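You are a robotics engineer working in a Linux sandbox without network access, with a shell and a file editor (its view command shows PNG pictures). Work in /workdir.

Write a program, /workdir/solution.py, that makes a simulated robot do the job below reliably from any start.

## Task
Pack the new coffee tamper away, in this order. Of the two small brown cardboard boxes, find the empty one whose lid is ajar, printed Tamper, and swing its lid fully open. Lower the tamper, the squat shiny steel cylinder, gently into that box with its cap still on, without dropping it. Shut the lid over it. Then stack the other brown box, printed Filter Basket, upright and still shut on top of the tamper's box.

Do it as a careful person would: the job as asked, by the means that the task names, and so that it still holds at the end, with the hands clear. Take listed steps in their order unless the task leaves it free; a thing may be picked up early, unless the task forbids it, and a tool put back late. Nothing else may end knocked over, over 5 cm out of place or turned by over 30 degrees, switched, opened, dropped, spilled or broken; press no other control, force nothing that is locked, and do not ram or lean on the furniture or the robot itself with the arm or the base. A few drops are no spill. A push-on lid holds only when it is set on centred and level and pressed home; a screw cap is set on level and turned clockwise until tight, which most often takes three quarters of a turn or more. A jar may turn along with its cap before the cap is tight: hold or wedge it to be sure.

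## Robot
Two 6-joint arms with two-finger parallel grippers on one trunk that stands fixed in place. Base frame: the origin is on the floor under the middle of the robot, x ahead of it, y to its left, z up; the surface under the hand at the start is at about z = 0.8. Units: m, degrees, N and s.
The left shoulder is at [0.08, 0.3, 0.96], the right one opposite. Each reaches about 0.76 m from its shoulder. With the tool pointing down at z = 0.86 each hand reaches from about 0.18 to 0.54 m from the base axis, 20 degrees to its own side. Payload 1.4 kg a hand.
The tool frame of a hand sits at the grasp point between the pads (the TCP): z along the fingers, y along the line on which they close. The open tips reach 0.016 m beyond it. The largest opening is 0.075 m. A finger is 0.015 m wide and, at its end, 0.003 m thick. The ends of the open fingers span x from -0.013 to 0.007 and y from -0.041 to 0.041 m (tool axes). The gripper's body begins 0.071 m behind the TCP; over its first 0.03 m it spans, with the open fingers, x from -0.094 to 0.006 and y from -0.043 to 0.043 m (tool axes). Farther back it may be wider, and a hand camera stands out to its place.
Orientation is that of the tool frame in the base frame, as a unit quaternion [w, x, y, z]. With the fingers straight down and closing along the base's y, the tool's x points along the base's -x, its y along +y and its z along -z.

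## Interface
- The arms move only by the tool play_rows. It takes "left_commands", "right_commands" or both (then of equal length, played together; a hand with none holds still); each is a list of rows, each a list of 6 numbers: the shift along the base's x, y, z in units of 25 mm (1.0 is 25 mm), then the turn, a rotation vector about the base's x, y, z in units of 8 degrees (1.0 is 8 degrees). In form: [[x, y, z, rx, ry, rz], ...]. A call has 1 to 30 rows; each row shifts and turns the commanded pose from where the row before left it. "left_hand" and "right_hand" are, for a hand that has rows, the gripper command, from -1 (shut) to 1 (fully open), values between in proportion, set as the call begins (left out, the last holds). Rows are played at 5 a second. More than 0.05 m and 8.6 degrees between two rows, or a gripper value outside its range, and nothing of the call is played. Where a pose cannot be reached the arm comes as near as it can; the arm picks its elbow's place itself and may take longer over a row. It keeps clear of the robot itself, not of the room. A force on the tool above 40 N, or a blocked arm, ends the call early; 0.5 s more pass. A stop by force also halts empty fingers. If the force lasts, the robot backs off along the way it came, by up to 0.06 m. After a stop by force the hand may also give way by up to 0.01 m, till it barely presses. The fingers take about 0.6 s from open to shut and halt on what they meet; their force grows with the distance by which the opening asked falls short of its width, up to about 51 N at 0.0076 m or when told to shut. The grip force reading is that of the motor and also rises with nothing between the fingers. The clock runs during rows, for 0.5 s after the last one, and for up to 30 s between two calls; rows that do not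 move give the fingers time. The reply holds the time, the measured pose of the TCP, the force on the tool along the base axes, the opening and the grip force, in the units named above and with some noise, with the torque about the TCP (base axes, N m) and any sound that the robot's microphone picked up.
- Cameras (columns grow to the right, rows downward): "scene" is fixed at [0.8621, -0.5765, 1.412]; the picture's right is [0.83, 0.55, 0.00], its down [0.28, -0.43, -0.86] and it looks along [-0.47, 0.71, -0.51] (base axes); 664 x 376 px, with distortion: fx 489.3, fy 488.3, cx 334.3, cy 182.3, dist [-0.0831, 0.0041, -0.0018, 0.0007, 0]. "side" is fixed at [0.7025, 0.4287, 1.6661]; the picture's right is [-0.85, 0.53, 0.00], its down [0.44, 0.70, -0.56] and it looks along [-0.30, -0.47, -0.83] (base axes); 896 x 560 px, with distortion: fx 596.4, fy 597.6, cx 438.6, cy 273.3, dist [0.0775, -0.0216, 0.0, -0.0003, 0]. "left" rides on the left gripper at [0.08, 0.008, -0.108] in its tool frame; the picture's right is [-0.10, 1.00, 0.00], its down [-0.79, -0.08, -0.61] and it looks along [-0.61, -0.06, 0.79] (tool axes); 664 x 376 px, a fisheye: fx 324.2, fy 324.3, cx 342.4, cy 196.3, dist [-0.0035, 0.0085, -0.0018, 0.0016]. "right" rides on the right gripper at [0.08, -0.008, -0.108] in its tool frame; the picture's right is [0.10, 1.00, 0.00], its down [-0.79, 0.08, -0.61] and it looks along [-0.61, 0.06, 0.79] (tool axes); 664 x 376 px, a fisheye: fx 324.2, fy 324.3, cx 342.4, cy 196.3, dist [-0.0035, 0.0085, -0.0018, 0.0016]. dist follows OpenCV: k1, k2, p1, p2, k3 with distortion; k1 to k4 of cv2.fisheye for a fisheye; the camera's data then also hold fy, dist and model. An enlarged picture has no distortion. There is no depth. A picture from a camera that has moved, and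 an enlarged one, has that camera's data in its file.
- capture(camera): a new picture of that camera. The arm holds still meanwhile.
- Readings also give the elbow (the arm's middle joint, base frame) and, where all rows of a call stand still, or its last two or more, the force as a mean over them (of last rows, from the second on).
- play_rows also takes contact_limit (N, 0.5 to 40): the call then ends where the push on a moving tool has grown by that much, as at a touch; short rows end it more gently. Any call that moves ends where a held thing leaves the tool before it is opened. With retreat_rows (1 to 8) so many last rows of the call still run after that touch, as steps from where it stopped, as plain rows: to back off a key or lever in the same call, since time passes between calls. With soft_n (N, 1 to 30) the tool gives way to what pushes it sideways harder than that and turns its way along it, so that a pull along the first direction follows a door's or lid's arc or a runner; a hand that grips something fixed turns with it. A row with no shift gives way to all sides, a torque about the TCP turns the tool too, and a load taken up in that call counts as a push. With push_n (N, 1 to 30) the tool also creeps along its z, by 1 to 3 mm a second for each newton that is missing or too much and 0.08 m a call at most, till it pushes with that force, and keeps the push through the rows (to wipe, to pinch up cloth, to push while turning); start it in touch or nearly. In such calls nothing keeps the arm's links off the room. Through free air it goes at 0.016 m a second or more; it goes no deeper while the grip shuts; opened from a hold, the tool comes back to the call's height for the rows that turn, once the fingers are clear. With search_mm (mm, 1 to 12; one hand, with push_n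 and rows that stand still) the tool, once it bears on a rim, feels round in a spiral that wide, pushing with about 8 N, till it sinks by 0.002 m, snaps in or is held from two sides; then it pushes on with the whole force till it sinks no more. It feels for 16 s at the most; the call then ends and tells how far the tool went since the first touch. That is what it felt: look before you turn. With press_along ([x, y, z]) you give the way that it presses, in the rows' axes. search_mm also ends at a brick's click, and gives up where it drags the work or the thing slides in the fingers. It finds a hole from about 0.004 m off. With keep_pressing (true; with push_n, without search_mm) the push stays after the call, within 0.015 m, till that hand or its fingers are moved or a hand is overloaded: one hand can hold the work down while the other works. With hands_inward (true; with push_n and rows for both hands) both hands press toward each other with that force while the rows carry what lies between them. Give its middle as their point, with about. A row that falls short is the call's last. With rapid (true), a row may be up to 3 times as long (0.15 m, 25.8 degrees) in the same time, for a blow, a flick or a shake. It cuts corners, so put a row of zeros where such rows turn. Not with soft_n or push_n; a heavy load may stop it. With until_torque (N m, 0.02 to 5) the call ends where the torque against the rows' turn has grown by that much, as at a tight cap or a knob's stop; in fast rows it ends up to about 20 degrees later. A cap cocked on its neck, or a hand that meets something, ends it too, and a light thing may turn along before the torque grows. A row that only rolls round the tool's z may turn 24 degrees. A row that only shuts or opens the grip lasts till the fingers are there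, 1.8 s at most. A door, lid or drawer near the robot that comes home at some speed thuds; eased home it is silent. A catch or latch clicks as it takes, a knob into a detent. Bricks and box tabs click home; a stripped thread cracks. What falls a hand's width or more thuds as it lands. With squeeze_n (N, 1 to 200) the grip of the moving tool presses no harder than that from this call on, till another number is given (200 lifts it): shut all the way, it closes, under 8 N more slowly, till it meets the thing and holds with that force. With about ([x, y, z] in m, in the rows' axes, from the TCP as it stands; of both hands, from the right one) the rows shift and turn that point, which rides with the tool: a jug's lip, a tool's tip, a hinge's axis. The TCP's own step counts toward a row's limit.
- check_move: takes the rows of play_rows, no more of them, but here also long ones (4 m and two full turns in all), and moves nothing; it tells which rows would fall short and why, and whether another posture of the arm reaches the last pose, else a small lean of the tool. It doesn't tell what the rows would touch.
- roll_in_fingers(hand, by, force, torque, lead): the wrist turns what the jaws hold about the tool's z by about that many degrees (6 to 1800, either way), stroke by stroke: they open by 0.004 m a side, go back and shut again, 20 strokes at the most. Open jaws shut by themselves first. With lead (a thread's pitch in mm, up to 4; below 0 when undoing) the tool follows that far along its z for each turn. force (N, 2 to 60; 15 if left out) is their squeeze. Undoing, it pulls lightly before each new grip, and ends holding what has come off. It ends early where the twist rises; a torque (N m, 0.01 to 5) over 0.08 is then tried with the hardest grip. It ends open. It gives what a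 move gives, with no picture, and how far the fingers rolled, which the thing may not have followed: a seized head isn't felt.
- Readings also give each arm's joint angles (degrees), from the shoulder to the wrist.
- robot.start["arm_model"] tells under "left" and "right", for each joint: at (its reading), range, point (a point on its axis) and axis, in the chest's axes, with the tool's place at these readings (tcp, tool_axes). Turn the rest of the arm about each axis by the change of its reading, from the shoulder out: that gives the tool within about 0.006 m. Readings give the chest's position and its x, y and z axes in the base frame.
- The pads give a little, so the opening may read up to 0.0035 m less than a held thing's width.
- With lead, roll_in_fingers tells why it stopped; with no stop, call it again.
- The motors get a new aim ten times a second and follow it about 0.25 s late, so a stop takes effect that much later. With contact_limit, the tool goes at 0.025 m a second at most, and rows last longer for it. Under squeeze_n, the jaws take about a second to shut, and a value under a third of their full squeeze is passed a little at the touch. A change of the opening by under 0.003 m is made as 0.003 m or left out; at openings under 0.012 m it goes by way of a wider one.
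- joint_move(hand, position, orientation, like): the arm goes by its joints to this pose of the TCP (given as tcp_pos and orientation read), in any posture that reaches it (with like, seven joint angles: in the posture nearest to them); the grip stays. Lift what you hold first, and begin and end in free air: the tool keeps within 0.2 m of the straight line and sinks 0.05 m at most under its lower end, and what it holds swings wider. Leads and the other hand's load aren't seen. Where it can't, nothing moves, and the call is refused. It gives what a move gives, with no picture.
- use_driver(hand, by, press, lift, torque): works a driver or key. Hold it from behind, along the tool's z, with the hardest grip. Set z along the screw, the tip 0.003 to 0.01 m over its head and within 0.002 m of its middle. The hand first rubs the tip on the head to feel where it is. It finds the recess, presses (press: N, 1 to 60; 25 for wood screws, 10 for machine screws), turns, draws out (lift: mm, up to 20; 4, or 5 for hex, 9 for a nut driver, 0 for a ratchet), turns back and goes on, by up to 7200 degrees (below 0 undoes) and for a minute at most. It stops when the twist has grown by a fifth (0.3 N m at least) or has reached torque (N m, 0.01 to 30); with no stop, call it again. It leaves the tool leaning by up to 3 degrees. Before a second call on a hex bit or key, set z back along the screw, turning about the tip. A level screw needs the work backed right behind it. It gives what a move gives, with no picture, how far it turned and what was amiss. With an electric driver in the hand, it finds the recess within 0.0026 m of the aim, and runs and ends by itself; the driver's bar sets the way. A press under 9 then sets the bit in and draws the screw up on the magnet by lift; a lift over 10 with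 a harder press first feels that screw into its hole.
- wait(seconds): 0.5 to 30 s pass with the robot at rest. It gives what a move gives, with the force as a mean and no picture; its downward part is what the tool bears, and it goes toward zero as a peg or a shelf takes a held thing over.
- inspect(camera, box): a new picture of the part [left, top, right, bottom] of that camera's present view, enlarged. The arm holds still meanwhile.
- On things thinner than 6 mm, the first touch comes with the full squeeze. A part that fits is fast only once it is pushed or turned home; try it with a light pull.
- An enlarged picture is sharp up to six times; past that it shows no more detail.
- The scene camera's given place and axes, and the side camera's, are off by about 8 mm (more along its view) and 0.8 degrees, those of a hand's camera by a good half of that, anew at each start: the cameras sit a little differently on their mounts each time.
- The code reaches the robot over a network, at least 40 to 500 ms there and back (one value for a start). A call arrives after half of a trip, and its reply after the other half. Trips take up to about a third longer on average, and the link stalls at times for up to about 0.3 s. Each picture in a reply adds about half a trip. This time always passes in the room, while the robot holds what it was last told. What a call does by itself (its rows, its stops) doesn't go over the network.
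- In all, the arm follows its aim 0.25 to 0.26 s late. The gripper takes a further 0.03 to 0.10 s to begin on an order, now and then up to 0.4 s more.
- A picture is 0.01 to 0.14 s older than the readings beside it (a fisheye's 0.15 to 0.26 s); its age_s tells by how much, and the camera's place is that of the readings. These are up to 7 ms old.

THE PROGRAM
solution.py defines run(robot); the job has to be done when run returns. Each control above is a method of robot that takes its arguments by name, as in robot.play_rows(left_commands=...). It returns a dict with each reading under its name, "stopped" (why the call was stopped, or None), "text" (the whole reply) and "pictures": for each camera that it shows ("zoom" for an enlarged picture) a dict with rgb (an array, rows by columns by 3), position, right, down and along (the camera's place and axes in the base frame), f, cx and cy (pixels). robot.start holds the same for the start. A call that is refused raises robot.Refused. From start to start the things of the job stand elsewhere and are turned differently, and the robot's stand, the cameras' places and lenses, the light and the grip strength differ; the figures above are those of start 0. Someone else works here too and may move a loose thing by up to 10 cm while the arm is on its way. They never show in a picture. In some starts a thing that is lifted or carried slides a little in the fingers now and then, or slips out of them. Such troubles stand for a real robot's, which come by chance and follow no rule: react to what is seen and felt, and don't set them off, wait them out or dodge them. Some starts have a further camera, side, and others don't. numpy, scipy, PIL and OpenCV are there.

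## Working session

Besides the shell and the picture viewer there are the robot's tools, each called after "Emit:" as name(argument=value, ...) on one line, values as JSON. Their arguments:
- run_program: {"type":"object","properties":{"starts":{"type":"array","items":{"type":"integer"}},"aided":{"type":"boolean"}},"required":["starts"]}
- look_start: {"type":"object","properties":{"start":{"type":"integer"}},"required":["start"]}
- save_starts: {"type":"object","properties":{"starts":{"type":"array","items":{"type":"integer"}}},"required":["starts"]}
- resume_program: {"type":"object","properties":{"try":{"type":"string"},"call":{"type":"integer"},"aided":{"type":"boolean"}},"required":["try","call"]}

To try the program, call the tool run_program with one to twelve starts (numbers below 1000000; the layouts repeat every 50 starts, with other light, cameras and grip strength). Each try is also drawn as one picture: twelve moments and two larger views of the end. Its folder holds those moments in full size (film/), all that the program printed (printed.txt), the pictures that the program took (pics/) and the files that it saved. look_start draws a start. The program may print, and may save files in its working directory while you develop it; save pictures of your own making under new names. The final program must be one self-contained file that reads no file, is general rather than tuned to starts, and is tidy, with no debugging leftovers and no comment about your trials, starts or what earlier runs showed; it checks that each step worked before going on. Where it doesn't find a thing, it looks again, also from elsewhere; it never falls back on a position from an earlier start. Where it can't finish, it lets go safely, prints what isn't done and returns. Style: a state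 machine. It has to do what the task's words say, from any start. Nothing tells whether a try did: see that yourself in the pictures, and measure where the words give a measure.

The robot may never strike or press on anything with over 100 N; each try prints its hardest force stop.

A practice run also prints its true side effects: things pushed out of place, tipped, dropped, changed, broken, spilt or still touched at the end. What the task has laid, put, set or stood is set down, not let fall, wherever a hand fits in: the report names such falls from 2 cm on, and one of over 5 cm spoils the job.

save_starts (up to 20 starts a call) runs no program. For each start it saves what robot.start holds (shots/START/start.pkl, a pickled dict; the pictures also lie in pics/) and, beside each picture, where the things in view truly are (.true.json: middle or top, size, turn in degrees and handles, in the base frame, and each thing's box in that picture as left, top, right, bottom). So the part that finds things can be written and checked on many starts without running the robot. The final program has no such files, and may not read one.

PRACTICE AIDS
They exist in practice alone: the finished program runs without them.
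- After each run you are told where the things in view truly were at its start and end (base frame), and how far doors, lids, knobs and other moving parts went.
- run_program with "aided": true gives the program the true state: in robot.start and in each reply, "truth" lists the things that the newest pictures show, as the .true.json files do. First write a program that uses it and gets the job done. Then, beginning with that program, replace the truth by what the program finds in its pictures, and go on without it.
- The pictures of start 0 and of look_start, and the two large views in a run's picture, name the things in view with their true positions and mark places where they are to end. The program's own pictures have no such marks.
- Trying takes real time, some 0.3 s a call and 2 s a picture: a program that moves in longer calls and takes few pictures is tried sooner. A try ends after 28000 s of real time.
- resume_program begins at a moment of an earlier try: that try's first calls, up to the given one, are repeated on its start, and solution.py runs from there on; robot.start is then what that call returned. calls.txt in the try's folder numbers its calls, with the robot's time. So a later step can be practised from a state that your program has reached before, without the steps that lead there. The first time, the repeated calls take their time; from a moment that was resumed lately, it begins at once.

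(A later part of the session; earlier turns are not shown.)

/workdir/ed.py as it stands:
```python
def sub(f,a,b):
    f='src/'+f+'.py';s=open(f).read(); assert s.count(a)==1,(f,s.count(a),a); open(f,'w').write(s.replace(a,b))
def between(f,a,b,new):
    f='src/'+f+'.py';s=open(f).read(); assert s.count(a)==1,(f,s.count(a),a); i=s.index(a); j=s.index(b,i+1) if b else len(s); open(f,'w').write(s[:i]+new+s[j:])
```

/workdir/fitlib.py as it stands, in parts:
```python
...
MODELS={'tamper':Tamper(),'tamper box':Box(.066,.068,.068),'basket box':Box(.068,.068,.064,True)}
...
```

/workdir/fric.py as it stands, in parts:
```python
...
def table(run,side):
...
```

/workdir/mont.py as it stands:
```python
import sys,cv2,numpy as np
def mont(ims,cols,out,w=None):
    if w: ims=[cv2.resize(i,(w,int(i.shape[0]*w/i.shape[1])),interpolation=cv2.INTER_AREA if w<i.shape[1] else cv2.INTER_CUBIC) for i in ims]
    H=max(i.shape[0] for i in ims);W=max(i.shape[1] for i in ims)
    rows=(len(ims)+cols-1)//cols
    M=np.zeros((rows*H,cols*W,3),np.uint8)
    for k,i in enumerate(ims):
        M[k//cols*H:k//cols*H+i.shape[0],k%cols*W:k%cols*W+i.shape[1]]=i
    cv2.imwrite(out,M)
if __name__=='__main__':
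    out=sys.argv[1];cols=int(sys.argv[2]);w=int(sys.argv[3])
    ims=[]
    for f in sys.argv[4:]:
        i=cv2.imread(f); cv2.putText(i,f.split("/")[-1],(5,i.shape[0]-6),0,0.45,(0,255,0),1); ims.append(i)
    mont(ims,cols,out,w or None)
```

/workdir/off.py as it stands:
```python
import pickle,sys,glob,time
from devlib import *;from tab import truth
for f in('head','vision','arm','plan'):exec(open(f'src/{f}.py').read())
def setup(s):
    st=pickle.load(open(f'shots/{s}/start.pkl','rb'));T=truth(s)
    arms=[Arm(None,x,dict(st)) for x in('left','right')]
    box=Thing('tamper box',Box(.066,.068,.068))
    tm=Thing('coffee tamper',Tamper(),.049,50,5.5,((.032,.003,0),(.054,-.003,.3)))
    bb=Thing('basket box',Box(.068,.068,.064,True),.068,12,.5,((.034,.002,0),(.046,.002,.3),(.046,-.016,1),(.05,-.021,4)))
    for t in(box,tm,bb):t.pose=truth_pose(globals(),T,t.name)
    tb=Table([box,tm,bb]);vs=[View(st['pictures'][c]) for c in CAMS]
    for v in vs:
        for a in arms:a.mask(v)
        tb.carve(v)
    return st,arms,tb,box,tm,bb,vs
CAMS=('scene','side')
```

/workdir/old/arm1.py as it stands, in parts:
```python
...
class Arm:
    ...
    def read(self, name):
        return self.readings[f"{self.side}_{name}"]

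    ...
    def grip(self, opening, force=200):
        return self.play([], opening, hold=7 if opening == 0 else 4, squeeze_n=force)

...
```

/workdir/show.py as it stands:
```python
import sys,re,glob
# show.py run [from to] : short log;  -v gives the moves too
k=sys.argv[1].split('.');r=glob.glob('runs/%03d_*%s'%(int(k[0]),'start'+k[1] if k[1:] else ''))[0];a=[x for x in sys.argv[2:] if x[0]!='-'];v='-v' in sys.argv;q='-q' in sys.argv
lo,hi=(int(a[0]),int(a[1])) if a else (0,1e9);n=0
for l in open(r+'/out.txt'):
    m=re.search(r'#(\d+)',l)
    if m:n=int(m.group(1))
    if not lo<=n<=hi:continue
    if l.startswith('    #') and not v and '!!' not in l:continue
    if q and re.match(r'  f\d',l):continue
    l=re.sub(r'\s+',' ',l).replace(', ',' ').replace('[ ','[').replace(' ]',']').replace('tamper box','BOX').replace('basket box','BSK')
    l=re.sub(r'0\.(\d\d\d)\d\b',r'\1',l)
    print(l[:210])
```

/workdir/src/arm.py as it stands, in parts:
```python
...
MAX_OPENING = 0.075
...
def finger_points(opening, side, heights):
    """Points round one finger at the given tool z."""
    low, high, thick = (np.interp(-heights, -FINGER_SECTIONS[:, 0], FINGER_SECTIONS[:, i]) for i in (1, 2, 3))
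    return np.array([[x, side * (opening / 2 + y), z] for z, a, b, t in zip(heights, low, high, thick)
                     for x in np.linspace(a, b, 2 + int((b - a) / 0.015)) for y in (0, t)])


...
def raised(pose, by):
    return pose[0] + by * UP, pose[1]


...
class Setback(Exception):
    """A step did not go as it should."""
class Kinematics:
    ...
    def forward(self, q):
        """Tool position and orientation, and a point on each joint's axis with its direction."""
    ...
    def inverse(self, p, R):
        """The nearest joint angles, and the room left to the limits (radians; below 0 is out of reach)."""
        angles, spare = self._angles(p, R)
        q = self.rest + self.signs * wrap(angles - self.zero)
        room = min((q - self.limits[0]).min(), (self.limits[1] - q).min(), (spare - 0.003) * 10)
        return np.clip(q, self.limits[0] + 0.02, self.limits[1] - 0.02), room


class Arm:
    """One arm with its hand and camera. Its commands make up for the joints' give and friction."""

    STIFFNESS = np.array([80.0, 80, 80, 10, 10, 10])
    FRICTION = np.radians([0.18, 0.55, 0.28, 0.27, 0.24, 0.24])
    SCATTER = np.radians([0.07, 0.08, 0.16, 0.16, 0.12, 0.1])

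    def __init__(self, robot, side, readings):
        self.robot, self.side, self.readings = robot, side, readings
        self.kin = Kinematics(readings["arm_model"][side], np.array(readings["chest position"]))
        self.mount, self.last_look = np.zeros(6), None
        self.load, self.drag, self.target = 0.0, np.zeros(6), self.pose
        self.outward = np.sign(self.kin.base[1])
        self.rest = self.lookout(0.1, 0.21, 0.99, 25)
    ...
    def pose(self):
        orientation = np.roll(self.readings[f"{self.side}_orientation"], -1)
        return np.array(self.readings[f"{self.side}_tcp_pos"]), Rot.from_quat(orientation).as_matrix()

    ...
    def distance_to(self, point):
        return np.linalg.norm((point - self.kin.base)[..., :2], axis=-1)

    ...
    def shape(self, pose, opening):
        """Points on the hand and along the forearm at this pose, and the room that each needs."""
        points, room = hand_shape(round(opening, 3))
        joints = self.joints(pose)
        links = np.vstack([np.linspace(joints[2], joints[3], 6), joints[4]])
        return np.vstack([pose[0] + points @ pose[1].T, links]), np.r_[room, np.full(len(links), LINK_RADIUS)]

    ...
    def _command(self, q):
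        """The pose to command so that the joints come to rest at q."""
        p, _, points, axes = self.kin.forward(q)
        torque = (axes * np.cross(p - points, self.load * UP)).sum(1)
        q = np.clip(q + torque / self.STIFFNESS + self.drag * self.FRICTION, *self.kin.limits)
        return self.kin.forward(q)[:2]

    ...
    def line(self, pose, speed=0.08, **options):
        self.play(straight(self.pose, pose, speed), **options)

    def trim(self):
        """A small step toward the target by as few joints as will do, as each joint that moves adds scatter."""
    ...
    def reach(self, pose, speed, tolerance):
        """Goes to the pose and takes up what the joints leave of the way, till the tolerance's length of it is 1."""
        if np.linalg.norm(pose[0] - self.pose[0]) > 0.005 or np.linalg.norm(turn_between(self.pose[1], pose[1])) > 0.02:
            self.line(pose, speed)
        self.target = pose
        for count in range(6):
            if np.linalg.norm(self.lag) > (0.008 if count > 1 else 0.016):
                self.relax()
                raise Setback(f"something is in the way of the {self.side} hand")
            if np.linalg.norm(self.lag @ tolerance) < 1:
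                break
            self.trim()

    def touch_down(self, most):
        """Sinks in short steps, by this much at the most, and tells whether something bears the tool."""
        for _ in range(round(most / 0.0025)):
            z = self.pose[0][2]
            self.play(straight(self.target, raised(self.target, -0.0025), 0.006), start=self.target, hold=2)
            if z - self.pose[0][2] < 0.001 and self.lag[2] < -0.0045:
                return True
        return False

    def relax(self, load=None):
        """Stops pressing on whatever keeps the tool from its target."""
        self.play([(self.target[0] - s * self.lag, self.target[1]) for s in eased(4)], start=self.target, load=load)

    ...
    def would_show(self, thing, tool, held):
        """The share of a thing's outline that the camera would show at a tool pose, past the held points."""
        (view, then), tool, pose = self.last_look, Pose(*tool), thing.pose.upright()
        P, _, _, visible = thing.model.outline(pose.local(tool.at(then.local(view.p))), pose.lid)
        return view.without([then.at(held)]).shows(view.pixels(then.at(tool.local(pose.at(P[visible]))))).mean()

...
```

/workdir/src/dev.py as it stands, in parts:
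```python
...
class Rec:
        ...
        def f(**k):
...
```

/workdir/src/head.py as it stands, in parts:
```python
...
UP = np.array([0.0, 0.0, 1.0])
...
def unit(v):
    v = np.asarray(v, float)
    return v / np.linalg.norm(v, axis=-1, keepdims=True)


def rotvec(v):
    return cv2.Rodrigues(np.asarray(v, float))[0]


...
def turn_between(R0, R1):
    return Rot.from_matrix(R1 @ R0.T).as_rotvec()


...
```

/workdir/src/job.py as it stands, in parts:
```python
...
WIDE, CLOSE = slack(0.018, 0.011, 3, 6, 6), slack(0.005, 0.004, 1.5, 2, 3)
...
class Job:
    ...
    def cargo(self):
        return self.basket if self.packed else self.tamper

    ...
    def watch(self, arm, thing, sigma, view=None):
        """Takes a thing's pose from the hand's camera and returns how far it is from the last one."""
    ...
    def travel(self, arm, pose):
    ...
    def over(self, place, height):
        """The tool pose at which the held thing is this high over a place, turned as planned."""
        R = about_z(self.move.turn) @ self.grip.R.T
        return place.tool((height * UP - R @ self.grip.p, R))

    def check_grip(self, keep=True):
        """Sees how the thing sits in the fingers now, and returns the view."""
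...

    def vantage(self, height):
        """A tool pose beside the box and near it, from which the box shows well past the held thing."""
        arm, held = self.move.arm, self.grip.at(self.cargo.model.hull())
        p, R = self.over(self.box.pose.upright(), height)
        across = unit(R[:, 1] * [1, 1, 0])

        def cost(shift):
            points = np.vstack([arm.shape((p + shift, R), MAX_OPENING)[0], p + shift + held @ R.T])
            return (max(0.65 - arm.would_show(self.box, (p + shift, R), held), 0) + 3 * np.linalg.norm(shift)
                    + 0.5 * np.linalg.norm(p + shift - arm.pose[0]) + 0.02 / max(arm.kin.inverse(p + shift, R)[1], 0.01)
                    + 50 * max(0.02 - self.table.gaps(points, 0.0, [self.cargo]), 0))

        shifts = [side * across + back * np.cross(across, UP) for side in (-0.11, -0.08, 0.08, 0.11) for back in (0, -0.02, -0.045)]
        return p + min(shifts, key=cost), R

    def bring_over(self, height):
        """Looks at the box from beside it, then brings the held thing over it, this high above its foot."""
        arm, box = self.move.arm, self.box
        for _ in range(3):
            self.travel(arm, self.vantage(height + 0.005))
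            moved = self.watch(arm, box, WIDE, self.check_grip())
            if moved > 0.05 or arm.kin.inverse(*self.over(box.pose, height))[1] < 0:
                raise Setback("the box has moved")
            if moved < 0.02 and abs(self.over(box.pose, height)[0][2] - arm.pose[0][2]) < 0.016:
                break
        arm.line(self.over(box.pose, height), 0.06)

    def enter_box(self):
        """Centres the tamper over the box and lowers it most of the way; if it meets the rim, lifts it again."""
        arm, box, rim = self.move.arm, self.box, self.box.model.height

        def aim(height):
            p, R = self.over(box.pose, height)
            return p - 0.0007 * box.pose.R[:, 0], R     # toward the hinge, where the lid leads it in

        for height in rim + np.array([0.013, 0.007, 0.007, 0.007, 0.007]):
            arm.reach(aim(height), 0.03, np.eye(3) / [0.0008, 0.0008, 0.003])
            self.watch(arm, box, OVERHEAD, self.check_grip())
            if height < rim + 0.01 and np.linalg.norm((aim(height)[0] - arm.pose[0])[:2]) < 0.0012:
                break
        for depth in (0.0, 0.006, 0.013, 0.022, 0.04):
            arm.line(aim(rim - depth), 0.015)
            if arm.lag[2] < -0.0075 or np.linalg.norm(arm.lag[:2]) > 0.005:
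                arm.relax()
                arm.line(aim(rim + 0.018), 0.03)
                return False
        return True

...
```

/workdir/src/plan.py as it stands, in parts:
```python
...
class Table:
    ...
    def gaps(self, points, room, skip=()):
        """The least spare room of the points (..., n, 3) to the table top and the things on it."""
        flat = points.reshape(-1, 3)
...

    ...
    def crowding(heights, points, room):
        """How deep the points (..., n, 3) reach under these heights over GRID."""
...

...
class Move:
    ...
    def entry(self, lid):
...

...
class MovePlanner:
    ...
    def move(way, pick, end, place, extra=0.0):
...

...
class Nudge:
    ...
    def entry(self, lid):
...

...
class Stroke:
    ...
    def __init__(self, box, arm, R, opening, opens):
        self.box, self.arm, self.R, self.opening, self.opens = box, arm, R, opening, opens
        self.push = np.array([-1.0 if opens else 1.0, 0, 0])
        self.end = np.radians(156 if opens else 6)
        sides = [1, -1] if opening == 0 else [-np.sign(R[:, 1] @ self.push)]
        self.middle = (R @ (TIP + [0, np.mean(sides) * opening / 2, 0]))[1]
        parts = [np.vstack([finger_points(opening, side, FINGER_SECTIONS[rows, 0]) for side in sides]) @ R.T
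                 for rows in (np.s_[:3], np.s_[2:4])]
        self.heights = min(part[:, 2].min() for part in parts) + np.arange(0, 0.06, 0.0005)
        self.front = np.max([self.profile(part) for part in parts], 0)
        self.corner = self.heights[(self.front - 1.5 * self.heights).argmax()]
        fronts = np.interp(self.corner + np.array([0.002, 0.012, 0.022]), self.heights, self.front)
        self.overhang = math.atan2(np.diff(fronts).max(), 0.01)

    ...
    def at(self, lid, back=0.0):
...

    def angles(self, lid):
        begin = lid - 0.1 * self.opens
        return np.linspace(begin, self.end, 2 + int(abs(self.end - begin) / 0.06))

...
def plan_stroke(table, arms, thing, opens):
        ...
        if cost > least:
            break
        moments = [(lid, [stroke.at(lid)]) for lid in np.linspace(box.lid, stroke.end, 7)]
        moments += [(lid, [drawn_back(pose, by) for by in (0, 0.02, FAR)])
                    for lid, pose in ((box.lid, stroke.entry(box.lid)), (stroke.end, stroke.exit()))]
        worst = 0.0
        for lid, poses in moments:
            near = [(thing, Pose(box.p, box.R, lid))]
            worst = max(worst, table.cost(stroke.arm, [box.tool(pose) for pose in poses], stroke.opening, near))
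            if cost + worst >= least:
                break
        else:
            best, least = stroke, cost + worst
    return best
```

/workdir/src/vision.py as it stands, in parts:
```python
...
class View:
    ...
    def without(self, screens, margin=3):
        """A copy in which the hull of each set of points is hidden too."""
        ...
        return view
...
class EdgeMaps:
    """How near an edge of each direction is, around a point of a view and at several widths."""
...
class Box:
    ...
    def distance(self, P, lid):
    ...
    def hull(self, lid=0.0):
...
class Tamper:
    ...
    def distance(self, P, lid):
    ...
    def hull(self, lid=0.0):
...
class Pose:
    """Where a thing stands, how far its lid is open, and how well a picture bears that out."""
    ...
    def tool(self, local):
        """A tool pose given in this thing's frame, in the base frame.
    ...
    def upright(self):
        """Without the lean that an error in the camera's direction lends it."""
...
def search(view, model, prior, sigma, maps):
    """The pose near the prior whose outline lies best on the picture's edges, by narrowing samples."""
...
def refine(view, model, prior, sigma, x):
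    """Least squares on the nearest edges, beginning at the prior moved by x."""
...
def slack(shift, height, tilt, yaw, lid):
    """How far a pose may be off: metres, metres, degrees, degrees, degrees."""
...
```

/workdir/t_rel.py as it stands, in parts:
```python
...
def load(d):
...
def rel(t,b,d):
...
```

```bash
cd /workdir; cat t_j.py; python3 t_j.py 21.45 33 49 | cut -c1-200
```

```text
import sys,glob,pickle,numpy as np
k=sys.argv[1].split('.');r=glob.glob('runs/%03d_*start%s'%(int(k[0]),k[1]))[0]
log,start=pickle.load(open(r+'/log.pkl','rb'))
np.set_printoptions(suppress=True,linewidth=200)
for i in range(int(sys.argv[2])-1,int(sys.argv[3])):
    name,kw,st,_=log[i]
    if name!='play_rows':continue
    h='left' if 'left_commands' in kw else 'right'
    rows=np.array(kw[h+'_commands'])
    print(i+1,'t%.1f'%st['t'],len(rows),(rows[:,:3].sum(0)*25).round(1),(rows[:,3:].sum(0)*8).round(1),np.array(st[h+'_tcp_pos'])*1000,st[h+'_joint angles'])
33 t61.8 18 [317.9  59.3 -59. ] [ 13.3 -41.7 -15.1] [623.8 -28.8 919.5] [25.6, 41.7, 0.0, 82.6, -7.1, 89.7, -0.1]
35 t66.3 16 [ 75.5  31.4 -34.1] [-1.7  1.  -0.3] [704.3   2.4 889.7] [25.2, 69.8, 0.0, 36.4, 11.6, 90.3, -0.7]
36 t67.6 3 [-2.9  2.8 -1.9] [0.8 1.  0.7] [702.2   3.5 887.5] [25.3, 69.7, 0.0, 36.7, 11.9, 89.6, -0.6]
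38 t69.4 3 [-0.  -2.1 -1.2] [-0.1  0.3 -0.2] [701.9   2.5 887.1] [25.2, 70.0, 0.0, 35.8, 13.0, 89.6, -0.6]
39 t70.7 3 [ 1.1 -2.4 -0.1] [-0.6 -0.3 -0.6] [702.5   1.3 887. ] [25.1, 70.0, 0.0, 35.9, 12.9, 89.9, -0.6]
41 t72.7 4 [-3.4  0.5 12.6] [-0.1 -2.6  0.4] [698.   -1.2 883.6] [25.4, 66.5, 0.0, 44.3, 6.9, 90.7, -1.6]
42 t74.0 3 [0.4 0.2 4.1] [ 0.1 -0.3  0. ] [698.   -1.3 883.5] [25.4, 66.5, 0.0, 44.2, 7.0, 90.7, -1.6]
43 t75.3 3 [0.4 0.2 4.2] [ 0.2 -0.3  0. ] [698.4  -0.9 886.1] [25.3, 66.3, 0.0, 44.2, 7.1, 90.7, -1.6]
45 t77.2 3 [ -0.5   4.8 -23.4] [0.2 1.3 0.2] [701.3   2.5 888.7] [25.5, 67.0, 0.0, 42.9, 6.7, 90.7, -1.2]
46 t79.3 7 [ 1.6 -0.4 15.3] [-0.2  0.5  0. ] [701.7   2.1 899.6] [25.4, 67.3, 0.0, 39.5, 10.3, 90.7, -1.2]
47 t81.5 7 [ 1.6 -1.  20.1] [ 0.3 -0.7  0. ] [702.8   2.2 914.6] [25.4, 67.7, 0.0, 35.5, 14.0, 90.5, -1.3]
48 t83.0 4 [0. 0. 0.] [0. 0. 0.] [702.9   2.2 914.7] [25.4, 67.7, 0.0, 35.4, 14.0, 90.5, -1.3]
49 t85.7 10 [-41.  -18.   33.9] [ 0.1 -0.3 -0. ] [662.9 -16.  937.9] [25.4, 50.9, 0.0, 61.5, 5.4, 90.5, -1.3]
```

```bash
cd /workdir; python3 show.py 21.119 26 36 -v | cut -c1-170 | head -22; R=runs/021_start119; python3 mont.py v/a.png 4 300 $R/fit_011.jpg $R/fit_012.jpg $R/fit_013.jpg $R/fit_014.jpg
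```

```text
 #26 t60 r n3 [599 -170 926] lag [-1.2 -0.2 -4.] F [-1.9 -1.5 1.1] op 074 0.1 | B[600 -146 834]/0 L44.3 [701 8 845]/180 
 #27 t62 r n3 [598 -170 922] lag [0.3 -0.3 -0.] F [-0.6 -0.1 1.0] op 074 0.1 | B[600 -146 834]/0 L44.3 [701 8 845]/180 
 f11 #28 fit BOX [599. -144.9 803.1] yaw 3.2 tilt [1.9 -1.1] lid 45.1 m0.78 s0.78 l0.79 v1.00 ERR [2.8 -1.2 2.8] y-1.8 l0.8 
 #29 t65 r n9 [0.603 -0.147 888] lag [1.5 -0.1 1.5] F [-2.2 0.0 2.0] op 074 0.1 | B[602 -146 834]/0 L42.0 [701 8 845]/180 
 f12 #30 fit BOX [601.2 -144.3 798.8] yaw 2.1 tilt [2.4 0.2] lid 42.4 m0.82 s0.82 l0.77 v0.86 ERR [3. 2.1 -1.2] y-1.9 l0.4 
 #31 t68 r n2 [608 -143 0.884] lag [-0.4 0.1 2.] F [-7.2 1.4 0.7] op 074 0.1 | B[607 -144 834]/0 L41.8 [701 8 845]/180 
 f13 #32 fit BOX [606.7 -142.2 798.7] yaw -1.3 tilt [2.6 -0.2] lid 42.2 m0.81 s0.81 l0.76 v0.83 ERR [3.5 1.6 -1.3] y-1.3 l0.4 
 #33 t70 r n3 [612 -142 880] lag [1.2 -0.1 5.4] F [6.3 -0.7 -0.9] op 074 0.1 | B[611 -143 834]/0 L41.6 [701 8 845]/180 
 #34 t72 r n3 [613 -142 883] lag [-0. -0.3 1.7] F [5.2 -0.7 -1.1] op 074 0.1 | B[612 -143 834]/0 L41.6 [701 8 845]/180 
 f14 #35 fit BOX [611.2 -140.5 800.] yaw -4.9 tilt [2.8 -0.5] lid 41.5 m0.79 s0.79 l0.74 v0.79 ERR [3.3 1.8 -0.] y-0.9 l-0.1 
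OPEN_LID: the BOX has moved 
== RECOVER #35 
 #36 t75 r n7 [613 -140 882] lag [-0.1 -1.2 1.2] F [3.6 -0.6 0.0] op 074 0.1 | B[612 -143 834]/0 L41.6 [701 8 845]/180 
```

```bash
cd /workdir; R=runs/021_start119; ls $R/pics/*.png | sed -n 12,24p | xargs -n1 basename | tr '\n' ' '; cat fric.py | head -40; cat t_st.py
```

```text
015_scene.png 020_right.png 024_right.png 028_right.png 032_right.png 037_right.png 039_right.png 042_right.png 045_right.png 052_side.png 053_zoom.png 054_zoom.png 055_zoom.png import pickle,sys
for f in('head','vision','arm'):exec(open(f'src/{f}.py').read())
np.set_printoptions(precision=2,suppress=True,linewidth=200,sign=' ',floatmode='fixed')
def table(run,side):
    log,st=pickle.load(open(run+'/log.pkl','rb'))
    rd=dict(st);a=Arm(None,side,rd)
    p,R=a.pose;D=[];q0=a.kin.inverse(p,R)[0];c0=q0
    for i,(name,k,s,pics) in enumerate(log):
        if name!='play_rows' or side+'_commands' not in k: continue
        for r in k[side+'_commands']:
            r=np.array(r);p=p+r[:3]*.025;R=rotvec(np.radians(r[3:]*8))@R
        rd.update(s)
        qc=a.kin.inverse(p,R)[0];q=a.kin.inverse(*a.pose)[0]
        D.append((i+1,np.degrees(qc-c0),np.degrees(q-q0),np.degrees(qc-q),np.degrees(q)));q0=q;c0=qc
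    return D
if __name__=='__main__':
    for n,dc,dq,e,q in table(sys.argv[1],sys.argv[2]):
        if int(sys.argv[3])<=n<=int(sys.argv[4]):print(n,'dcmd',np.clip(dc,-9,9),'dq',np.clip(dq,-9,9),'e',e)
exec(open('off.py').read())
def ds(k):
    if not k:return 'NONE'
    return '%s t%2.0f o%3.0f %s'%(k.arm.side[0],np.degrees(np.arccos(-k.R[2,2])),np.degrees(k.overhang),'O' if k.opening else 'S')
res=[]
for s in range(int(sys.argv[1]),int(sys.argv[2])):
    st,arms,tb,box,tm,bb,vs=setup(s);t0=time.time();out=[]
    out.append(ds(plan_stroke(tb,arms,box,True)));box.pose.lid=np.radians(150);tm.pose=None
    out.append(ds(plan_stroke(tb,arms,box,False)))
    res.append('%2d %s %.0fs'%(s,' | '.join(out),time.time()-t0))
for i in range(0,len(res),3):print('   '.join(res[i:i+3]))
```

View /workdir/v/a.png

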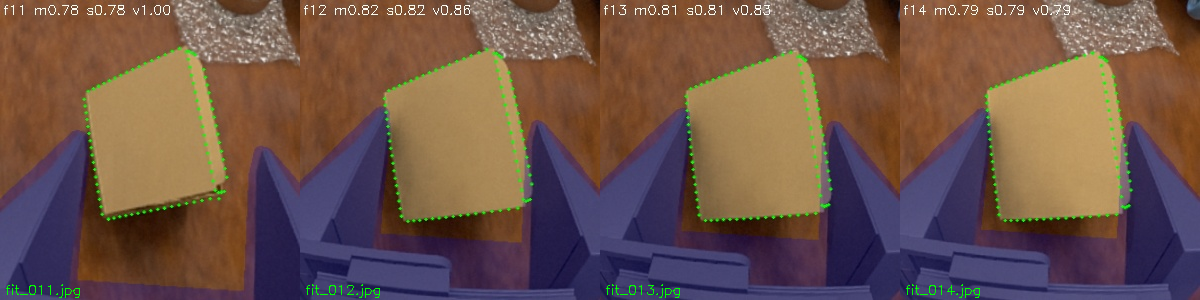

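```bash
cd /workdir; cat > fric2.py <<'E'
import pickle,sys,glob
for f in('head','vision','arm'):exec(open(f'src/{f}.py').read())
np.set_printoptions(precision=2,suppress=True,linewidth=200)
D=[]
for run in glob.glob('runs/02[01]_*')+glob.glob('runs/019_*'):
  log,st=pickle.load(open(run+'/log.pkl','rb'))
  for side in('left','right'):
    rd=dict(st);a=Arm(None,side,rd);p,R=a.pose;q0=a.kin.inverse(p,R)[0];prev=None;ok=True
    for i,(name,k,s,pics) in enumerate(log):
        if name!='play_rows' or side+'_commands' not in k: continue
        for r in k[side+'_commands']:
            r=np.array(r);p=p+r[:3]*.025;R=rotvec(np.radians(r[3:]*8))@R
        rd.update(s)
        if s['stopped']:break
        qc,room=a.kin.inverse(p,R);q=a.kin.inverse(*a.pose)[0]
        held=0.04<a.opening<0.052
        if room>0.02 and not held:D.append((hash(run+side)%100000,a.distance_to(a.pose[0]),*np.degrees(qc-q),*np.degrees(q-q0),len(k[side+'_commands'])))
        q0=q
D=np.array(D);print(D.shape)
for j in range(4):
    print('joint',j+1)
    for lo,hi in((.15,.3),(.3,.4),(.4,.5),(.5,.58),(.58,.66),(.66,.8)):
        m=(D[:,1]>lo)&(D[:,1]<hi)&(D[:,14]<14)
        up=D[m&(D[:,8+j]>.25),2+j];dn=D[m&(D[:,8+j]<-.25),2+j]
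        if len(up)>3 and len(dn)>3:print('  %.2f-%.2f n%d/%d up %.2f (sd %.2f) dn %.2f (sd %.2f) half %.2f mid %.2f'%(lo,hi,len(up),len(dn),np.median(up),up.std(),np.median(dn),dn.std(),(np.median(up)-np.median(dn))/2,(np.median(up)+np.median(dn))/2))
E
python3 fric2.py
```

```text
(2752, 15)
joint 1
  0.15-0.30 n32/40 up 0.11 (sd 0.17) dn -0.30 (sd 0.28) half 0.20 mid -0.10
  0.30-0.40 n145/127 up 0.20 (sd 0.27) dn -0.16 (sd 0.22) half 0.18 mid 0.02
  0.40-0.50 n130/143 up 0.24 (sd 0.16) dn -0.19 (sd 0.22) half 0.21 mid 0.02
  0.50-0.58 n137/94 up 0.23 (sd 0.12) dn -0.23 (sd 0.18) half 0.23 mid 0.00
  0.58-0.66 n88/55 up 0.26 (sd 0.18) dn -0.19 (sd 0.12) half 0.23 mid 0.03
  0.66-0.80 n22/24 up 0.23 (sd 0.07) dn -0.19 (sd 0.06) half 0.21 mid 0.02
joint 2
  0.15-0.30 n37/39 up 0.36 (sd 0.20) dn -0.39 (sd 0.37) half 0.38 mid -0.01
  0.30-0.40 n139/215 up 0.49 (sd 0.37) dn -0.56 (sd 0.36) half 0.53 mid -0.04
  0.40-0.50 n278/158 up 0.55 (sd 0.55) dn -0.81 (sd 0.37) half 0.68 mid -0.13
  0.50-0.58 n162/130 up 0.57 (sd 0.43) dn -0.98 (sd 0.46) half 0.78 mid -0.21
  0.58-0.66 n100/78 up 0.68 (sd 0.45) dn -1.09 (sd 0.41) half 0.89 mid -0.21
  0.66-0.80 n97/51 up 0.75 (sd 0.32) dn -1.04 (sd 0.58) half 0.89 mid -0.14
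joint 3
  0.15-0.30 n46/29 up 0.41 (sd 0.31) dn -0.44 (sd 0.39) half 0.42 mid -0.01
  0.30-0.40 n179/195 up 0.34 (sd 0.61) dn -0.57 (sd 0.43) half 0.45 mid -0.12
  0.40-0.50 n248/179 up 0.16 (sd 0.51) dn -0.59 (sd 0.65) half 0.37 mid -0.22
  0.50-0.58 n191/157 up 0.23 (sd 0.64) dn -0.63 (sd 0.70) half 0.43 mid -0.20
  0.58-0.66 n123/109 up 0.42 (sd 0.91) dn -0.42 (sd 0.77) half 0.42 mid 0.00
  0.66-0.80 n92/80 up 0.22 (sd 0.67) dn -0.14 (sd 0.80) half 0.18 mid 0.04
joint 4
  0.15-0.30 n43/35 up 0.23 (sd 0.31) dn -0.35 (sd 0.25) half 0.29 mid -0.06
  0.30-0.40 n231/159 up 0.40 (sd 0.73) dn -0.30 (sd 1.21) half 0.35 mid 0.05
  0.40-0.50 n225/326 up 0.43 (sd 0.93) dn -0.37 (sd 1.67) half 0.40 mid 0.03
  0.50-0.58 n176/226 up 0.39 (sd 0.80) dn -0.36 (sd 0.84) half 0.38 mid 0.02
  0.58-0.66 n96/138 up 0.30 (sd 0.65) dn -0.46 (sd 0.69) half 0.38 mid -0.08
  0.66-0.80 n79/102 up 0.20 (sd 0.55) dn -0.34 (sd 0.58) half 0.27 mid -0.07
```

```bash
cd /workdir; cat >> fric2.py <<'E'
print('reversals')
for j in range(6):
    a,b=D[:-1],D[1:]
    m=(a[:,0]==b[:,0])&(a[:,8+j]*b[:,8+j]<0)&(abs(a[:,8+j])>.2)&(abs(b[:,8+j])>.2)&(b[:,14]<12)&(a[:,14]<12)
    h=((b[:,2+j]-a[:,2+j])*np.sign(b[:,8+j])/2)[m];d=b[m,1];k=b[m,0]
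    out=[]
    for lo,hi in((.15,.3),(.3,.4),(.4,.5),(.5,.58),(.58,.66),(.66,.8)):
        x=h[(d>lo)&(d<hi)];out.append('%.2f±%.2f(%d)'%(np.median(x),1.48*np.median(abs(x-np.median(x))),len(x)) if len(x)>2 else '-')
    c=np.polyfit(d,h,1);res=h/np.polyval(c,d)
    print(j+1,' '.join(out),'fit',c,'per run',np.percentile([np.median(res[k==x]) for x in set(k) if (k==x).sum()>3],[5,25,50,75,95]))
E
python3 fric2.py | tail -7
```

```text
reversals
1 0.19±0.14(17) 0.19±0.05(38) 0.18±0.06(24) 0.23±0.07(19) 0.25±0.04(18) - fit [0.09 0.16] per run [0.54 0.82 1.04 1.12 1.17]
2 0.39±0.10(15) 0.54±0.14(55) 0.64±0.12(55) 0.81±0.15(39) 0.81±0.16(22) 0.86±0.26(18) fit [0.71 0.3 ] per run [0.78 0.99 1.08 1.13 1.23]
3 0.45±0.13(21) 0.39±0.20(59) 0.27±0.25(79) 0.37±0.32(78) 0.27±0.39(53) -0.11±0.41(61) fit [-0.91  0.71] per run [-0.79  0.59  1.14  1.56  2.36]
4 0.28±0.12(21) 0.28±0.16(74) 0.25±0.28(112) 0.23±0.33(98) 0.37±0.23(58) 0.15±0.42(64) fit [-0.49  0.5 ] per run [-0.25  0.74  0.94  1.42  2.32]
5 0.24±0.10(11) 0.29±0.12(35) 0.18±0.14(48) 0.19±0.27(40) 0.20±0.12(35) 0.24±0.10(26) fit [-0.04  0.22] per run [-0.04  0.7   1.06  1.37  1.75]
6 0.26±0.13(15) 0.23±0.14(46) 0.19±0.12(44) 0.24±0.14(29) 0.23±0.13(19) 0.22±0.10(9) fit [0.06 0.17] per run [0.06 0.88 1.1  1.26 1.54]
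```

```bash
cd /workdir; cat > fric3.py <<'E'
import pickle,sys,glob
for f in('head','vision','arm'):exec(open(f'src/{f}.py').read())
np.set_printoptions(precision=2,suppress=True,linewidth=200)
D=[]
for run in glob.glob('runs/02[01]_*')+glob.glob('runs/01[89]_*'):
  log,st=pickle.load(open(run+'/log.pkl','rb'))
  for side in('left','right'):
    rd=dict(st);a=Arm(None,side,rd);p,R=a.pose;q0=a.kin.inverse(p,R)[0]
    for i,(name,k,s,pics) in enumerate(log):
        if name!='play_rows' or side+'_commands' not in k: continue
        for r in k[side+'_commands']:
            r=np.array(r);p=p+r[:3]*.025;R=rotvec(np.radians(r[3:]*8))@R
        rd.update(s)
        if s['stopped']:break
        qc,room=a.kin.inverse(p,R);q=a.kin.inverse(*a.pose)[0];P=a.kin.forward(q)[2]
        held=0.04<a.opening<0.052 and s[side+'_finger_force']>30 and a.pose[0][2]>.9
        if room>0.02:D.append((hash(run+side)%100000,a.distance_to(a.pose[0]),*np.degrees(qc-q),*np.degrees(q-q0),len(k[side+'_commands']),held,a.distance_to(P[2]),a.distance_to(P[4]),i))
        q0=q
D=np.array(D);a,b=D[:-1],D[1:]
for j in (1,2,3):
  for held in(0,1):
    m=(a[:,0]==b[:,0])&(a[:,8+j]*b[:,8+j]<0)&(abs(a[:,8+j])>.15)&(abs(b[:,8+j])>.15)&(b[:,14]<14)&(a[:,15]==held)&(b[:,15]==held)
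    h=((b[:,2+j]-a[:,2+j])*np.sign(b[:,8+j])/2)[m]
    out=[]
    for cols in([1],[17],[16,17]):
        A=np.c_[np.ones(m.sum()),b[m][:,cols]];w=np.ones(len(h))
        for _ in range(20):c=np.linalg.lstsq(A*w[:,None],h*w,rcond=None)[0];w=1/np.sqrt(1+((h-A@c)/.15)**2)
        out.append('%s mad %.3f'%(c,1.48*np.median(abs(h-A@c))))
    print(j+1,held,m.sum(),'med %.2f'%np.median(h),*out)
E
python3 fric3.py
```

```text
2 0 405 med 0.63 [0.14 1.13] mad 0.167 [0.02 1.47] mad 0.189 [ 0.48  2.   -0.16] mad 0.179
2 1 106 med 0.52 [0.45 0.2 ] mad 0.346 [0.35 0.43] mad 0.353 [  5.69  19.26 -17.33] mad 0.335
3 0 650 med 0.29 [ 0.66 -0.79] mad 0.350 [ 0.84 -1.24] mad 0.332 [ 0.65 -1.69 -0.32] mad 0.323
3 1 149 med 0.28 [ 1.88 -3.9 ] mad 0.376 [ 2.34 -4.75] mad 0.405 [ 2.78  1.49 -6.17] mad 0.414
4 0 789 med 0.26 [ 0.3  -0.09] mad 0.324 [ 0.37 -0.25] mad 0.325 [ 0.12 -1.22  0.69] mad 0.328
4 1 199 med 0.15 [ 1.05 -2.16] mad 0.259 [ 1.29 -2.62] mad 0.270 [ 1.47  0.62 -3.21] mad 0.269
```

```bash
cd /workdir; cat > e5.py <<'E'
from ed import *
sub('arm','''    FRICTION = np.radians([0.18, 0.55, 0.28, 0.27, 0.24, 0.24])
''','''    FRICTION = np.radians([0.2, 0.14, 0.28, 0.27, 0.23, 0.23])
    FRICTION_PER_METRE = np.radians([0, 1.1, 0, 0, 0, 0])      # of reach: the shoulder bears the arm's weight
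''')
sub('arm','''        q = np.clip(q + torque / self.STIFFNESS + self.drag * self.FRICTION, *self.kin.limits)
''','''        friction = self.FRICTION + self.distance_to(p) * self.FRICTION_PER_METRE
        q = np.clip(q + torque / self.STIFFNESS + self.drag * friction, *self.kin.limits)
''')
between('arm','''        self.target = pose
        for count in range(6):''','''    def touch_down''','''        self.target, stalls = pose, 0
        for _ in range(6):
            lag = self.lag
            if np.linalg.norm(lag @ tolerance) < 1:
                break
            if stalls > 1 or np.linalg.norm(lag) > 0.022:
                self.relax()
                raise Setback(f"something is in the way of the {self.side} hand")
            self.trim()
            stalls = stalls + 1 if self.lag @ unit(lag) > max(0.7 * np.linalg.norm(lag), 0.006) else 0

''')
sub('plan','''        self.middle = (R @''','''        self.idle = finger_points(opening, -sides[0], np.arange(0.016, -0.05, -0.006))
        self.middle = (R @''')
sub('plan','''    def angles(self, lid):''','''    def crowding(self, pose, lid):
        """How awkwardly near to the box the other finger is, if the hand is open."""
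        gap = self.box.distance(pose[0] + self.idle @ pose[1].T, lid).min()
        return (max(0.011 - gap, 0) / 0.003) ** 2 if self.opening else 0.0

    def angles(self, lid):''')
sub('plan','''            worst = max(worst, table.cost(stroke.arm, [box.tool(pose) for pose in poses], stroke.opening, near))
''','''            awkward = table.cost(stroke.arm, [box.tool(pose) for pose in poses], stroke.opening, near)
            worst = max(worst, awkward + stroke.crowding(poses[0], lid))
''')
between('job','''    def vantage(self, height):''','''    def enter_box''','''    def vantage(self, height):
        """A tool pose beside the box and near it, dipped if need be, from which the box shows past the held thing."""
        arm, held = self.move.arm, self.grip.at(self.cargo.model.hull())
        p, R = self.over(self.box.pose.upright(), height)
        across, wanted = unit(R[:, 1] * [1, 1, 0]), min(0.65 + 0.1 * self.setbacks, 0.9)

        def option(side, back, dip):
            shift = side * across - back * np.cross(across, UP) + 0.03 * dip * UP
            pose = p + shift, rotvec(dip * across) @ R
            points = np.vstack([arm.shape(pose, MAX_OPENING)[0], Pose(*pose).at(held)])
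            unseen = max(wanted - arm.would_show(self.box, raised(pose, 0.012), held), 0)
            cost = (2 * unseen + 3 * np.linalg.norm(shift) + 0.4 * dip + 0.5 * np.linalg.norm(pose[0] - arm.pose[0])
                    + 0.02 / max(arm.kin.inverse(*pose)[1], 0.01)
                    + 50 * max(0.02 - self.table.gaps(points, 0.0, [self.cargo]), 0))
            return cost, pose

        options = itertools.product((-0.11, -0.08, 0.08, 0.11), (0, 0.02, 0.045, 0.075), (0, 0.2, 0.4))
        return min(itertools.starmap(option, options), key=lambda entry: entry[0])[1]

    def bring_over(self, height):
        """Looks at the box from beside it, then brings the held thing over it, this high above its foot."""
        arm, box = self.move.arm, self.box
        for _ in range(3):
            level = box.pose.upright().p[2]
            self.travel(arm, self.vantage(height + 0.005))
            moved = self.watch(arm, box, WIDE, self.check_grip())
            if moved > 0.05 or arm.kin.inverse(*self.over(box.pose, height))[1] < 0:
                raise Setback("the box has moved")
            if moved < 0.02 and abs(box.pose.upright().p[2] - level - 0.005) < 0.016:
                break
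        arm.line(self.over(box.pose, height), 0.06)

''')
E
python3 e5.py; cat t_rel.py; cat t_rel3.py; python3 t_st.py 0 50
```

```text
from fitlib import *
import pickle,os
if not os.path.exists('v/rel.pkl'):
    D=[];tp=None
    for pat in ('runs/018*','runs/019*','runs/020*','runs/021*'):
      for r,i,f,c,v,p in fits(pat):
        T=f['truth']
        if f['name']=='tamper':tp=(r,f['n'],p)
        elif f['name']=='tamper box' and tp and tp[:2]==(r,f['n']) and v.fisheye and 'tamper cap' in T and T['tamper box']['tilt']==0 and T['tamper box lid']['now']>149:
            d=np.array(T['tamper cap']['centre'])-T['tamper box']['centre']
            if abs(d[:2]).max()<0.02 and d[2]>0.04:
                D.append((r,i,v.rgb,{k:x for k,x in v.__dict__.items() if k in('p','R','f','c','k','h','w','fisheye','hand')},np.packbits(v.blocked),tp[2].__dict__,p.__dict__,d))
    pickle.dump(D,open('v/rel.pkl','wb'))
D=pickle.load(open('v/rel.pkl','rb'))
def load(d):
    v=View.__new__(View);v.__dict__.update(d[3],rgb=d[2],hand=None);v.blocked=np.unpackbits(d[4])[:v.h*v.w].reshape(v.h,v.w)
    return v,Pose(d[5]['p'],d[5]['R']),Pose(d[6]['p'],d[6]['R'],d[6]['lid'])
def rel(t,b,d):
    e=b.upright().R@(b.local(t.at([0,0,.013]))-[0,0,.034])-d
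    return (e@b.upright().R)*1000
if __name__=='__main__':
    V=[load(d) for d in D];print(len(V))
    V=[(v.without([t.at(MODELS['tamper'].hull())]),t,b) for v,t,b in V]
    for v,t,b in V:v.features
    m=MODELS['tamper box']
    for rim in eval(sys.argv[1]):
        Box.RIM=np.array(rim).reshape(2,2).tolist();Box.RIM=(np.array(Box.RIM)/1000).tolist();E=[];S=[]
        for (v,t,b),d in zip(V,D):
            q=b
            for _ in range(2):q=refine(v,m,q,slack(.003,.003,1,1,1),np.zeros(7))
            E.append(rel(t,q,d[7]));S.append(q.support)
        E=np.array(E);print(rim,'sup %.3f'%np.mean(S),'mean',E.mean(0).round(1),'sd',E.std(0).round(2),'max',abs(E).max(0).round(1))
from t_rel import *
import time
new=fit
s=open('v/vision_old.py').read();i=s.index('def fit(');exec(s[i:s.index('def recognise(')].replace('def fit(','def old('),__import__('fitlib').__dict__)
from fitlib import old
V=[load(d) for d in D];print(len(V))
V=[(v.without([t.at(MODELS['tamper'].hull())]),t,b) for v,t,b in V]
m=MODELS['tamper box']
for name,f,sg in (('old3',old,slack(.003,.003,1,1,1)),('old6',old,slack(.006,.007,1.5,2,2)),('new3',new,slack(.003,.003,1,1,1)),('new6',new,slack(.006,.007,1.5,2,2)),('new8',new,slack(.008,.009,2,3,3))):
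    rng=np.random.default_rng(1);E=[];t0=time.time()
    for (v,t,b),d in zip(V,D):
        e=rel(t,b,d[7])/1000
        true=Pose(b.p+b.upright().R@e,b.R,b.lid)
        for k in range(2):
            q=f(v,m,true.moved(rng.normal(size=7)*slack(.004,.005,1,1.5,1.5)),sg)
            E.append(rel(t,q,d[7]))
    E=np.array(E);print(name,'mean',E.mean(0).round(1),'sd',E.std(0).round(2),'max',abs(E).max(0).round(1),'n>2.5',(abs(E[:,:2]).max(1)>2.5).sum(),len(E),'%.0fs'%(time.time()-t0))
 0 r t30 o-14 S | l t30 o -7 O 2s    1 r t38 o-12 S | r t52 o  1 O 1s    2 l t54 o -3 O | l t38 o-11 S 1s
 3 l t38 o -5 O | r t22 o-21 O 1s    4 r t22 o-18 O | r t22 o -6 O 1s    5 r t33 o-13 O | r t22 o-11 O 1s
 6 l t30 o-10 S | r t14 o -7 O 1s    7 r t23 o-18 O | r t22 o -5 O 1s    8 l t62 o -9 O | r t22 o -6 S 1s
 9 r t22 o -9 O | r t22 o -2 O 1s   10 r t30 o -9 O | r t22 o -4 O 1s   11 l t70 o-10 O | r t22 o -6 S 1s
12 r t22 o-13 O | r t22 o -8 O 1s   13 l t70 o -9 O | r t22 o-21 O 1s   14 r t22 o-11 O | r t14 o -7 O 1s
15 l t34 o-16 O | r t14 o-14 O 1s   16 l t57 o-18 O | r t30 o -8 S 1s   17 l t62 o-10 O | r t22 o-15 O 1s
18 r t30 o -7 O | r t22 o-15 O 1s   19 r t53 o  8 S | r t30 o-13 S 1s   20 l t38 o-10 S | r t22 o-12 O 1s
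21 r t44 o -9 S | r t54 o 16 S 1s   22 r t30 o-13 S | r t57 o 18 S 1s   23 r t22 o-22 O | l t38 o-10 O 1s
24 r t22 o-19 O | l t38 o -5 O 1s   25 r t22 o-10 O | l t38 o-11 S 1s   26 r t38 o -9 O | r t30 o-24 O 1s
27 r t30 o-11 O | r t22 o -7 O 1s   28 r t30 o-13 S | r t38 o 12 S 1s   29 r t22 o-21 O | l t45 o -4 O 1s
30 r t30 o-11 O | r t30 o -8 O 1s   31 r t18 o-11 O | r t22 o -4 O 1s   32 l t46 o -8 S | r t14 o -9 O 1s
33 r t38 o -7 O | r t30 o-17 O 1s   34 r t22 o-22 O | r t34 o  6 S 1s   35 r t35 o-19 O | l t22 o-18 O 1s
36 l t39 o-11 O | r t22 o-20 O 1s   37 r t39 o-12 O | r t38 o -2 O 1s   38 r t18 o-11 O | r t22 o -4 O 1s
39 l t46 o-11 S | r t22 o-10 O 1s   40 r t44 o -9 S | r t22 o-18 O 1s   41 r t28 o-17 O | r t22 o -8 O 1s
42 r t22 o-12 O | r t14 o -7 O 1s   43 r t30 o-12 O | r t30 o -2 O 1s   44 l t32 o-11 O | r t14 o-14 O 1s
45 r t22 o -8 O | r t22 o -3 O 1s   46 r t22 o-11 O | r t30 o -5 O 1s   47 r t22 o-22 O | r t36 o  4 S 1s
48 l t43 o-19 O | r t22 o-18 O 1s   49 r t39 o -9 O | l t30 o-12 S 1s
```

```bash
cd /workdir; rm v/rel.pkl; cat > t_rel4.py <<'E'
from t_rel import *
import time,fitlib
V=[load(d) for d in D];print(len(V))
V=[(v.without([t.at(MODELS['tamper'].hull())]),t,b) for v,t,b in V]
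m=MODELS['tamper box']
sg=slack(.006,.007,1.5,2,2)
rng=np.random.default_rng(1);out=[]
for (v,t,b),d in zip(V,D):
    e=rel(t,b,d[7])/1000
    true=Pose(b.p+b.upright().R@e,b.R,b.lid)
    for k in range(2):
        prior=true.moved(rng.normal(size=7)*slack(.004,.005,1,1.5,1.5))
        maps=EdgeMaps(v,prior.at([0,0,.05]),.1+3*.007)
        F=[refine(v,m,prior,sg,x) for x in (search(v,m,prior,sg,maps),np.zeros(7))]
        best=max(F,key=lambda p:p.merit-.01*p.surprise)
        x0=np.r_[best.at([0,0,.06])-prior.at([0,0,.06]),turn_between(prior.R,best.R),best.lid-prior.lid]
        ray=unit(best.at([0,0,.06])-v.p)
        for s in(-.009,-.0045,.0045,.009):
            x=x0+np.r_[s*ray,0,0,0,0]
            F.append(refine(v,m,prior,sg,x))
        for s in(-.008,.008):
            x=x0+np.r_[s*ray,0,0,0,0]
            F.append(refine(v,m,prior,sg,x+search(v,m,prior.moved(x),sg/3,maps)))
        out.append((d[0],d[1],[(q.support,q.lid_support,q.merit,q.surprise,*rel(t,q,d[7])) for q in F]))
pickle.dump(out,open('v/rel4.pkl','wb'))
E
time python3 t_rel4.py; cat > t_rel5.py <<'E'
import pickle,numpy as np
O=pickle.load(open('v/rel4.pkl','rb'));A=np.array([o[2] for o in O])
for name,idx in(('2',[0,1]),('6',range(6)),('8',range(8)),('2+2',[0,1,6,7])):
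  for wl in(0,.3,1):
   for ws in(.01,.004):
    B=A[:,list(idx)];k=(B[...,2]+wl*B[...,1]-ws*(1+wl)*B[...,3]).argmax(1);E=B[np.arange(len(B)),k,4:]
    bad=abs(E[:,:2]).max(1)>2.5
    print(name,wl,ws,'mean',E.mean(0).round(1),'sd',E.std(0).round(2),'max',abs(E).max(0).round(1),bad.sum(),len(E),sorted({O[i][0][1:].replace('_start','.') for i in np.where(bad)[0]}))
E
python3 t_rel5.py | cut -c1-200
```

```text
141
2 0 0.01 mean [0.  0.3 0.9] sd [1.18 1.04 1.46] max [5.3 3.7 7.2] 15 282 ['19.4', '19.7', '21.123', '21.137', '21.149', '21.8']
2 0 0.004 mean [0.  0.3 0.9] sd [1.18 1.04 1.46] max [5.3 3.7 7.2] 15 282 ['19.4', '19.7', '21.123', '21.137', '21.149', '21.8']
2 0.3 0.01 mean [-0.   0.3  0.9] sd [1.19 1.06 1.5 ] max [5.3 3.7 7.2] 16 282 ['19.4', '19.7', '21.123', '21.137', '21.149', '21.8']
2 0.3 0.004 mean [-0.   0.3  0.9] sd [1.19 1.06 1.5 ] max [5.3 3.7 7.2] 16 282 ['19.4', '19.7', '21.123', '21.137', '21.149', '21.8']
2 1 0.01 mean [-0.   0.3  0.9] sd [1.31 1.07 1.55] max [9.3 3.7 7.2] 17 282 ['19.4', '19.7', '21.123', '21.137', '21.149', '21.8']
2 1 0.004 mean [0.  0.3 0.9] sd [1.2  1.05 1.51] max [5.3 3.7 7.2] 16 282 ['19.4', '19.7', '21.123', '21.137', '21.149', '21.8']
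6 0 0.01 mean [0.  0.2 0.9] sd [1.28 1.1  1.71] max [6.2 3.8 8.3] 14 282 ['19.7', '21.123', '21.137', '21.8']
6 0 0.004 mean [-0.   0.2  0.9] sd [1.27 1.09 1.69] max [6.2 3.8 8.3] 14 282 ['19.7', '21.123', '21.137', '21.8']
6 0.3 0.01 mean [0.  0.2 0.9] sd [1.23 1.09 1.67] max [5.7 3.8 8.3] 13 282 ['19.7', '21.123', '21.137', '21.8']
6 0.3 0.004 mean [0.  0.2 0.9] sd [1.22 1.08 1.65] max [5.7 3.8 8.3] 13 282 ['19.7', '21.123', '21.137', '21.8']
6 1 0.01 mean [0.  0.2 0.9] sd [1.18 1.05 1.6 ] max [5.7 3.7 8.3] 11 282 ['19.7', '21.123', '21.137', '21.8']
6 1 0.004 mean [0.  0.2 0.8] sd [1.15 1.04 1.55] max [5.7 3.7 8.3] 10 282 ['19.7', '21.123', '21.137', '21.8']
8 0 0.01 mean [0.  0.2 0.9] sd [1.23 1.1  1.72] max [6.2 3.8 8.3] 13 282 ['19.7', '21.123', '21.137', '21.8']
8 0 0.004 mean [0.  0.2 0.9] sd [1.22 1.08 1.69] max [6.2 3.8 8.3] 13 282 ['19.7', '21.123', '21.137', '21.8']
8 0.3 0.01 mean [0.  0.2 0.9] sd [1.17 1.08 1.66] max [5.7 3.8 8.3] 12 282 ['19.7', '21.123', '21.137', '21.8']
8 0.3 0.004 mean [0.  0.2 0.9] sd [1.16 1.07 1.64] max [5.7 3.8 8.3] 12 282 ['19.7', '21.123', '21.137', '21.8']
8 1 0.01 mean [0.1 0.2 0.9] sd [1.11 1.05 1.59] max [5.7 3.4 8.3] 10 282 ['19.7', '21.123', '21.137', '21.8']
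8 1 0.004 mean [0.  0.2 0.8] sd [1.09 1.03 1.54] max [5.7 2.8 8.3] 9 282 ['19.7', '21.123', '21.137', '21.8']
2+2 0 0.01 mean [-0.   0.2  1. ] sd [1.32 1.14 1.81] max [6.2 3.8 8.3] 15 282 ['19.7', '20.8', '21.123', '21.137', '21.8']
2+2 0 0.004 mean [-0.   0.2  0.9] sd [1.3  1.12 1.76] max [6.2 3.8 8.3] 15 282 ['19.7', '20.8', '21.123', '21.137', '21.8']
2+2 0.3 0.01 mean [-0.   0.2  1. ] sd [1.26 1.12 1.75] max [5.7 3.8 8.3] 14 282 ['19.7', '20.8', '21.123', '21.137', '21.8']
2+2 0.3 0.004 mean [-0.   0.2  0.9] sd [1.25 1.11 1.72] max [5.7 3.8 8.3] 14 282 ['19.7', '20.8', '21.123', '21.137', '21.8']
2+2 1 0.01 mean [0.  0.2 0.9] sd [1.18 1.08 1.64] max [5.7 3.8 8.3] 12 282 ['19.7', '21.123', '21.137', '21.8']
2+2 1 0.004 mean [-0.   0.2  0.9] sd [1.17 1.08 1.62] max [5.7 3.8 8.3] 12 282 ['19.7', '21.123', '21.137', '21.8']
real	1m59.254s
user	3m22.087s
sys	0m7.213s
```

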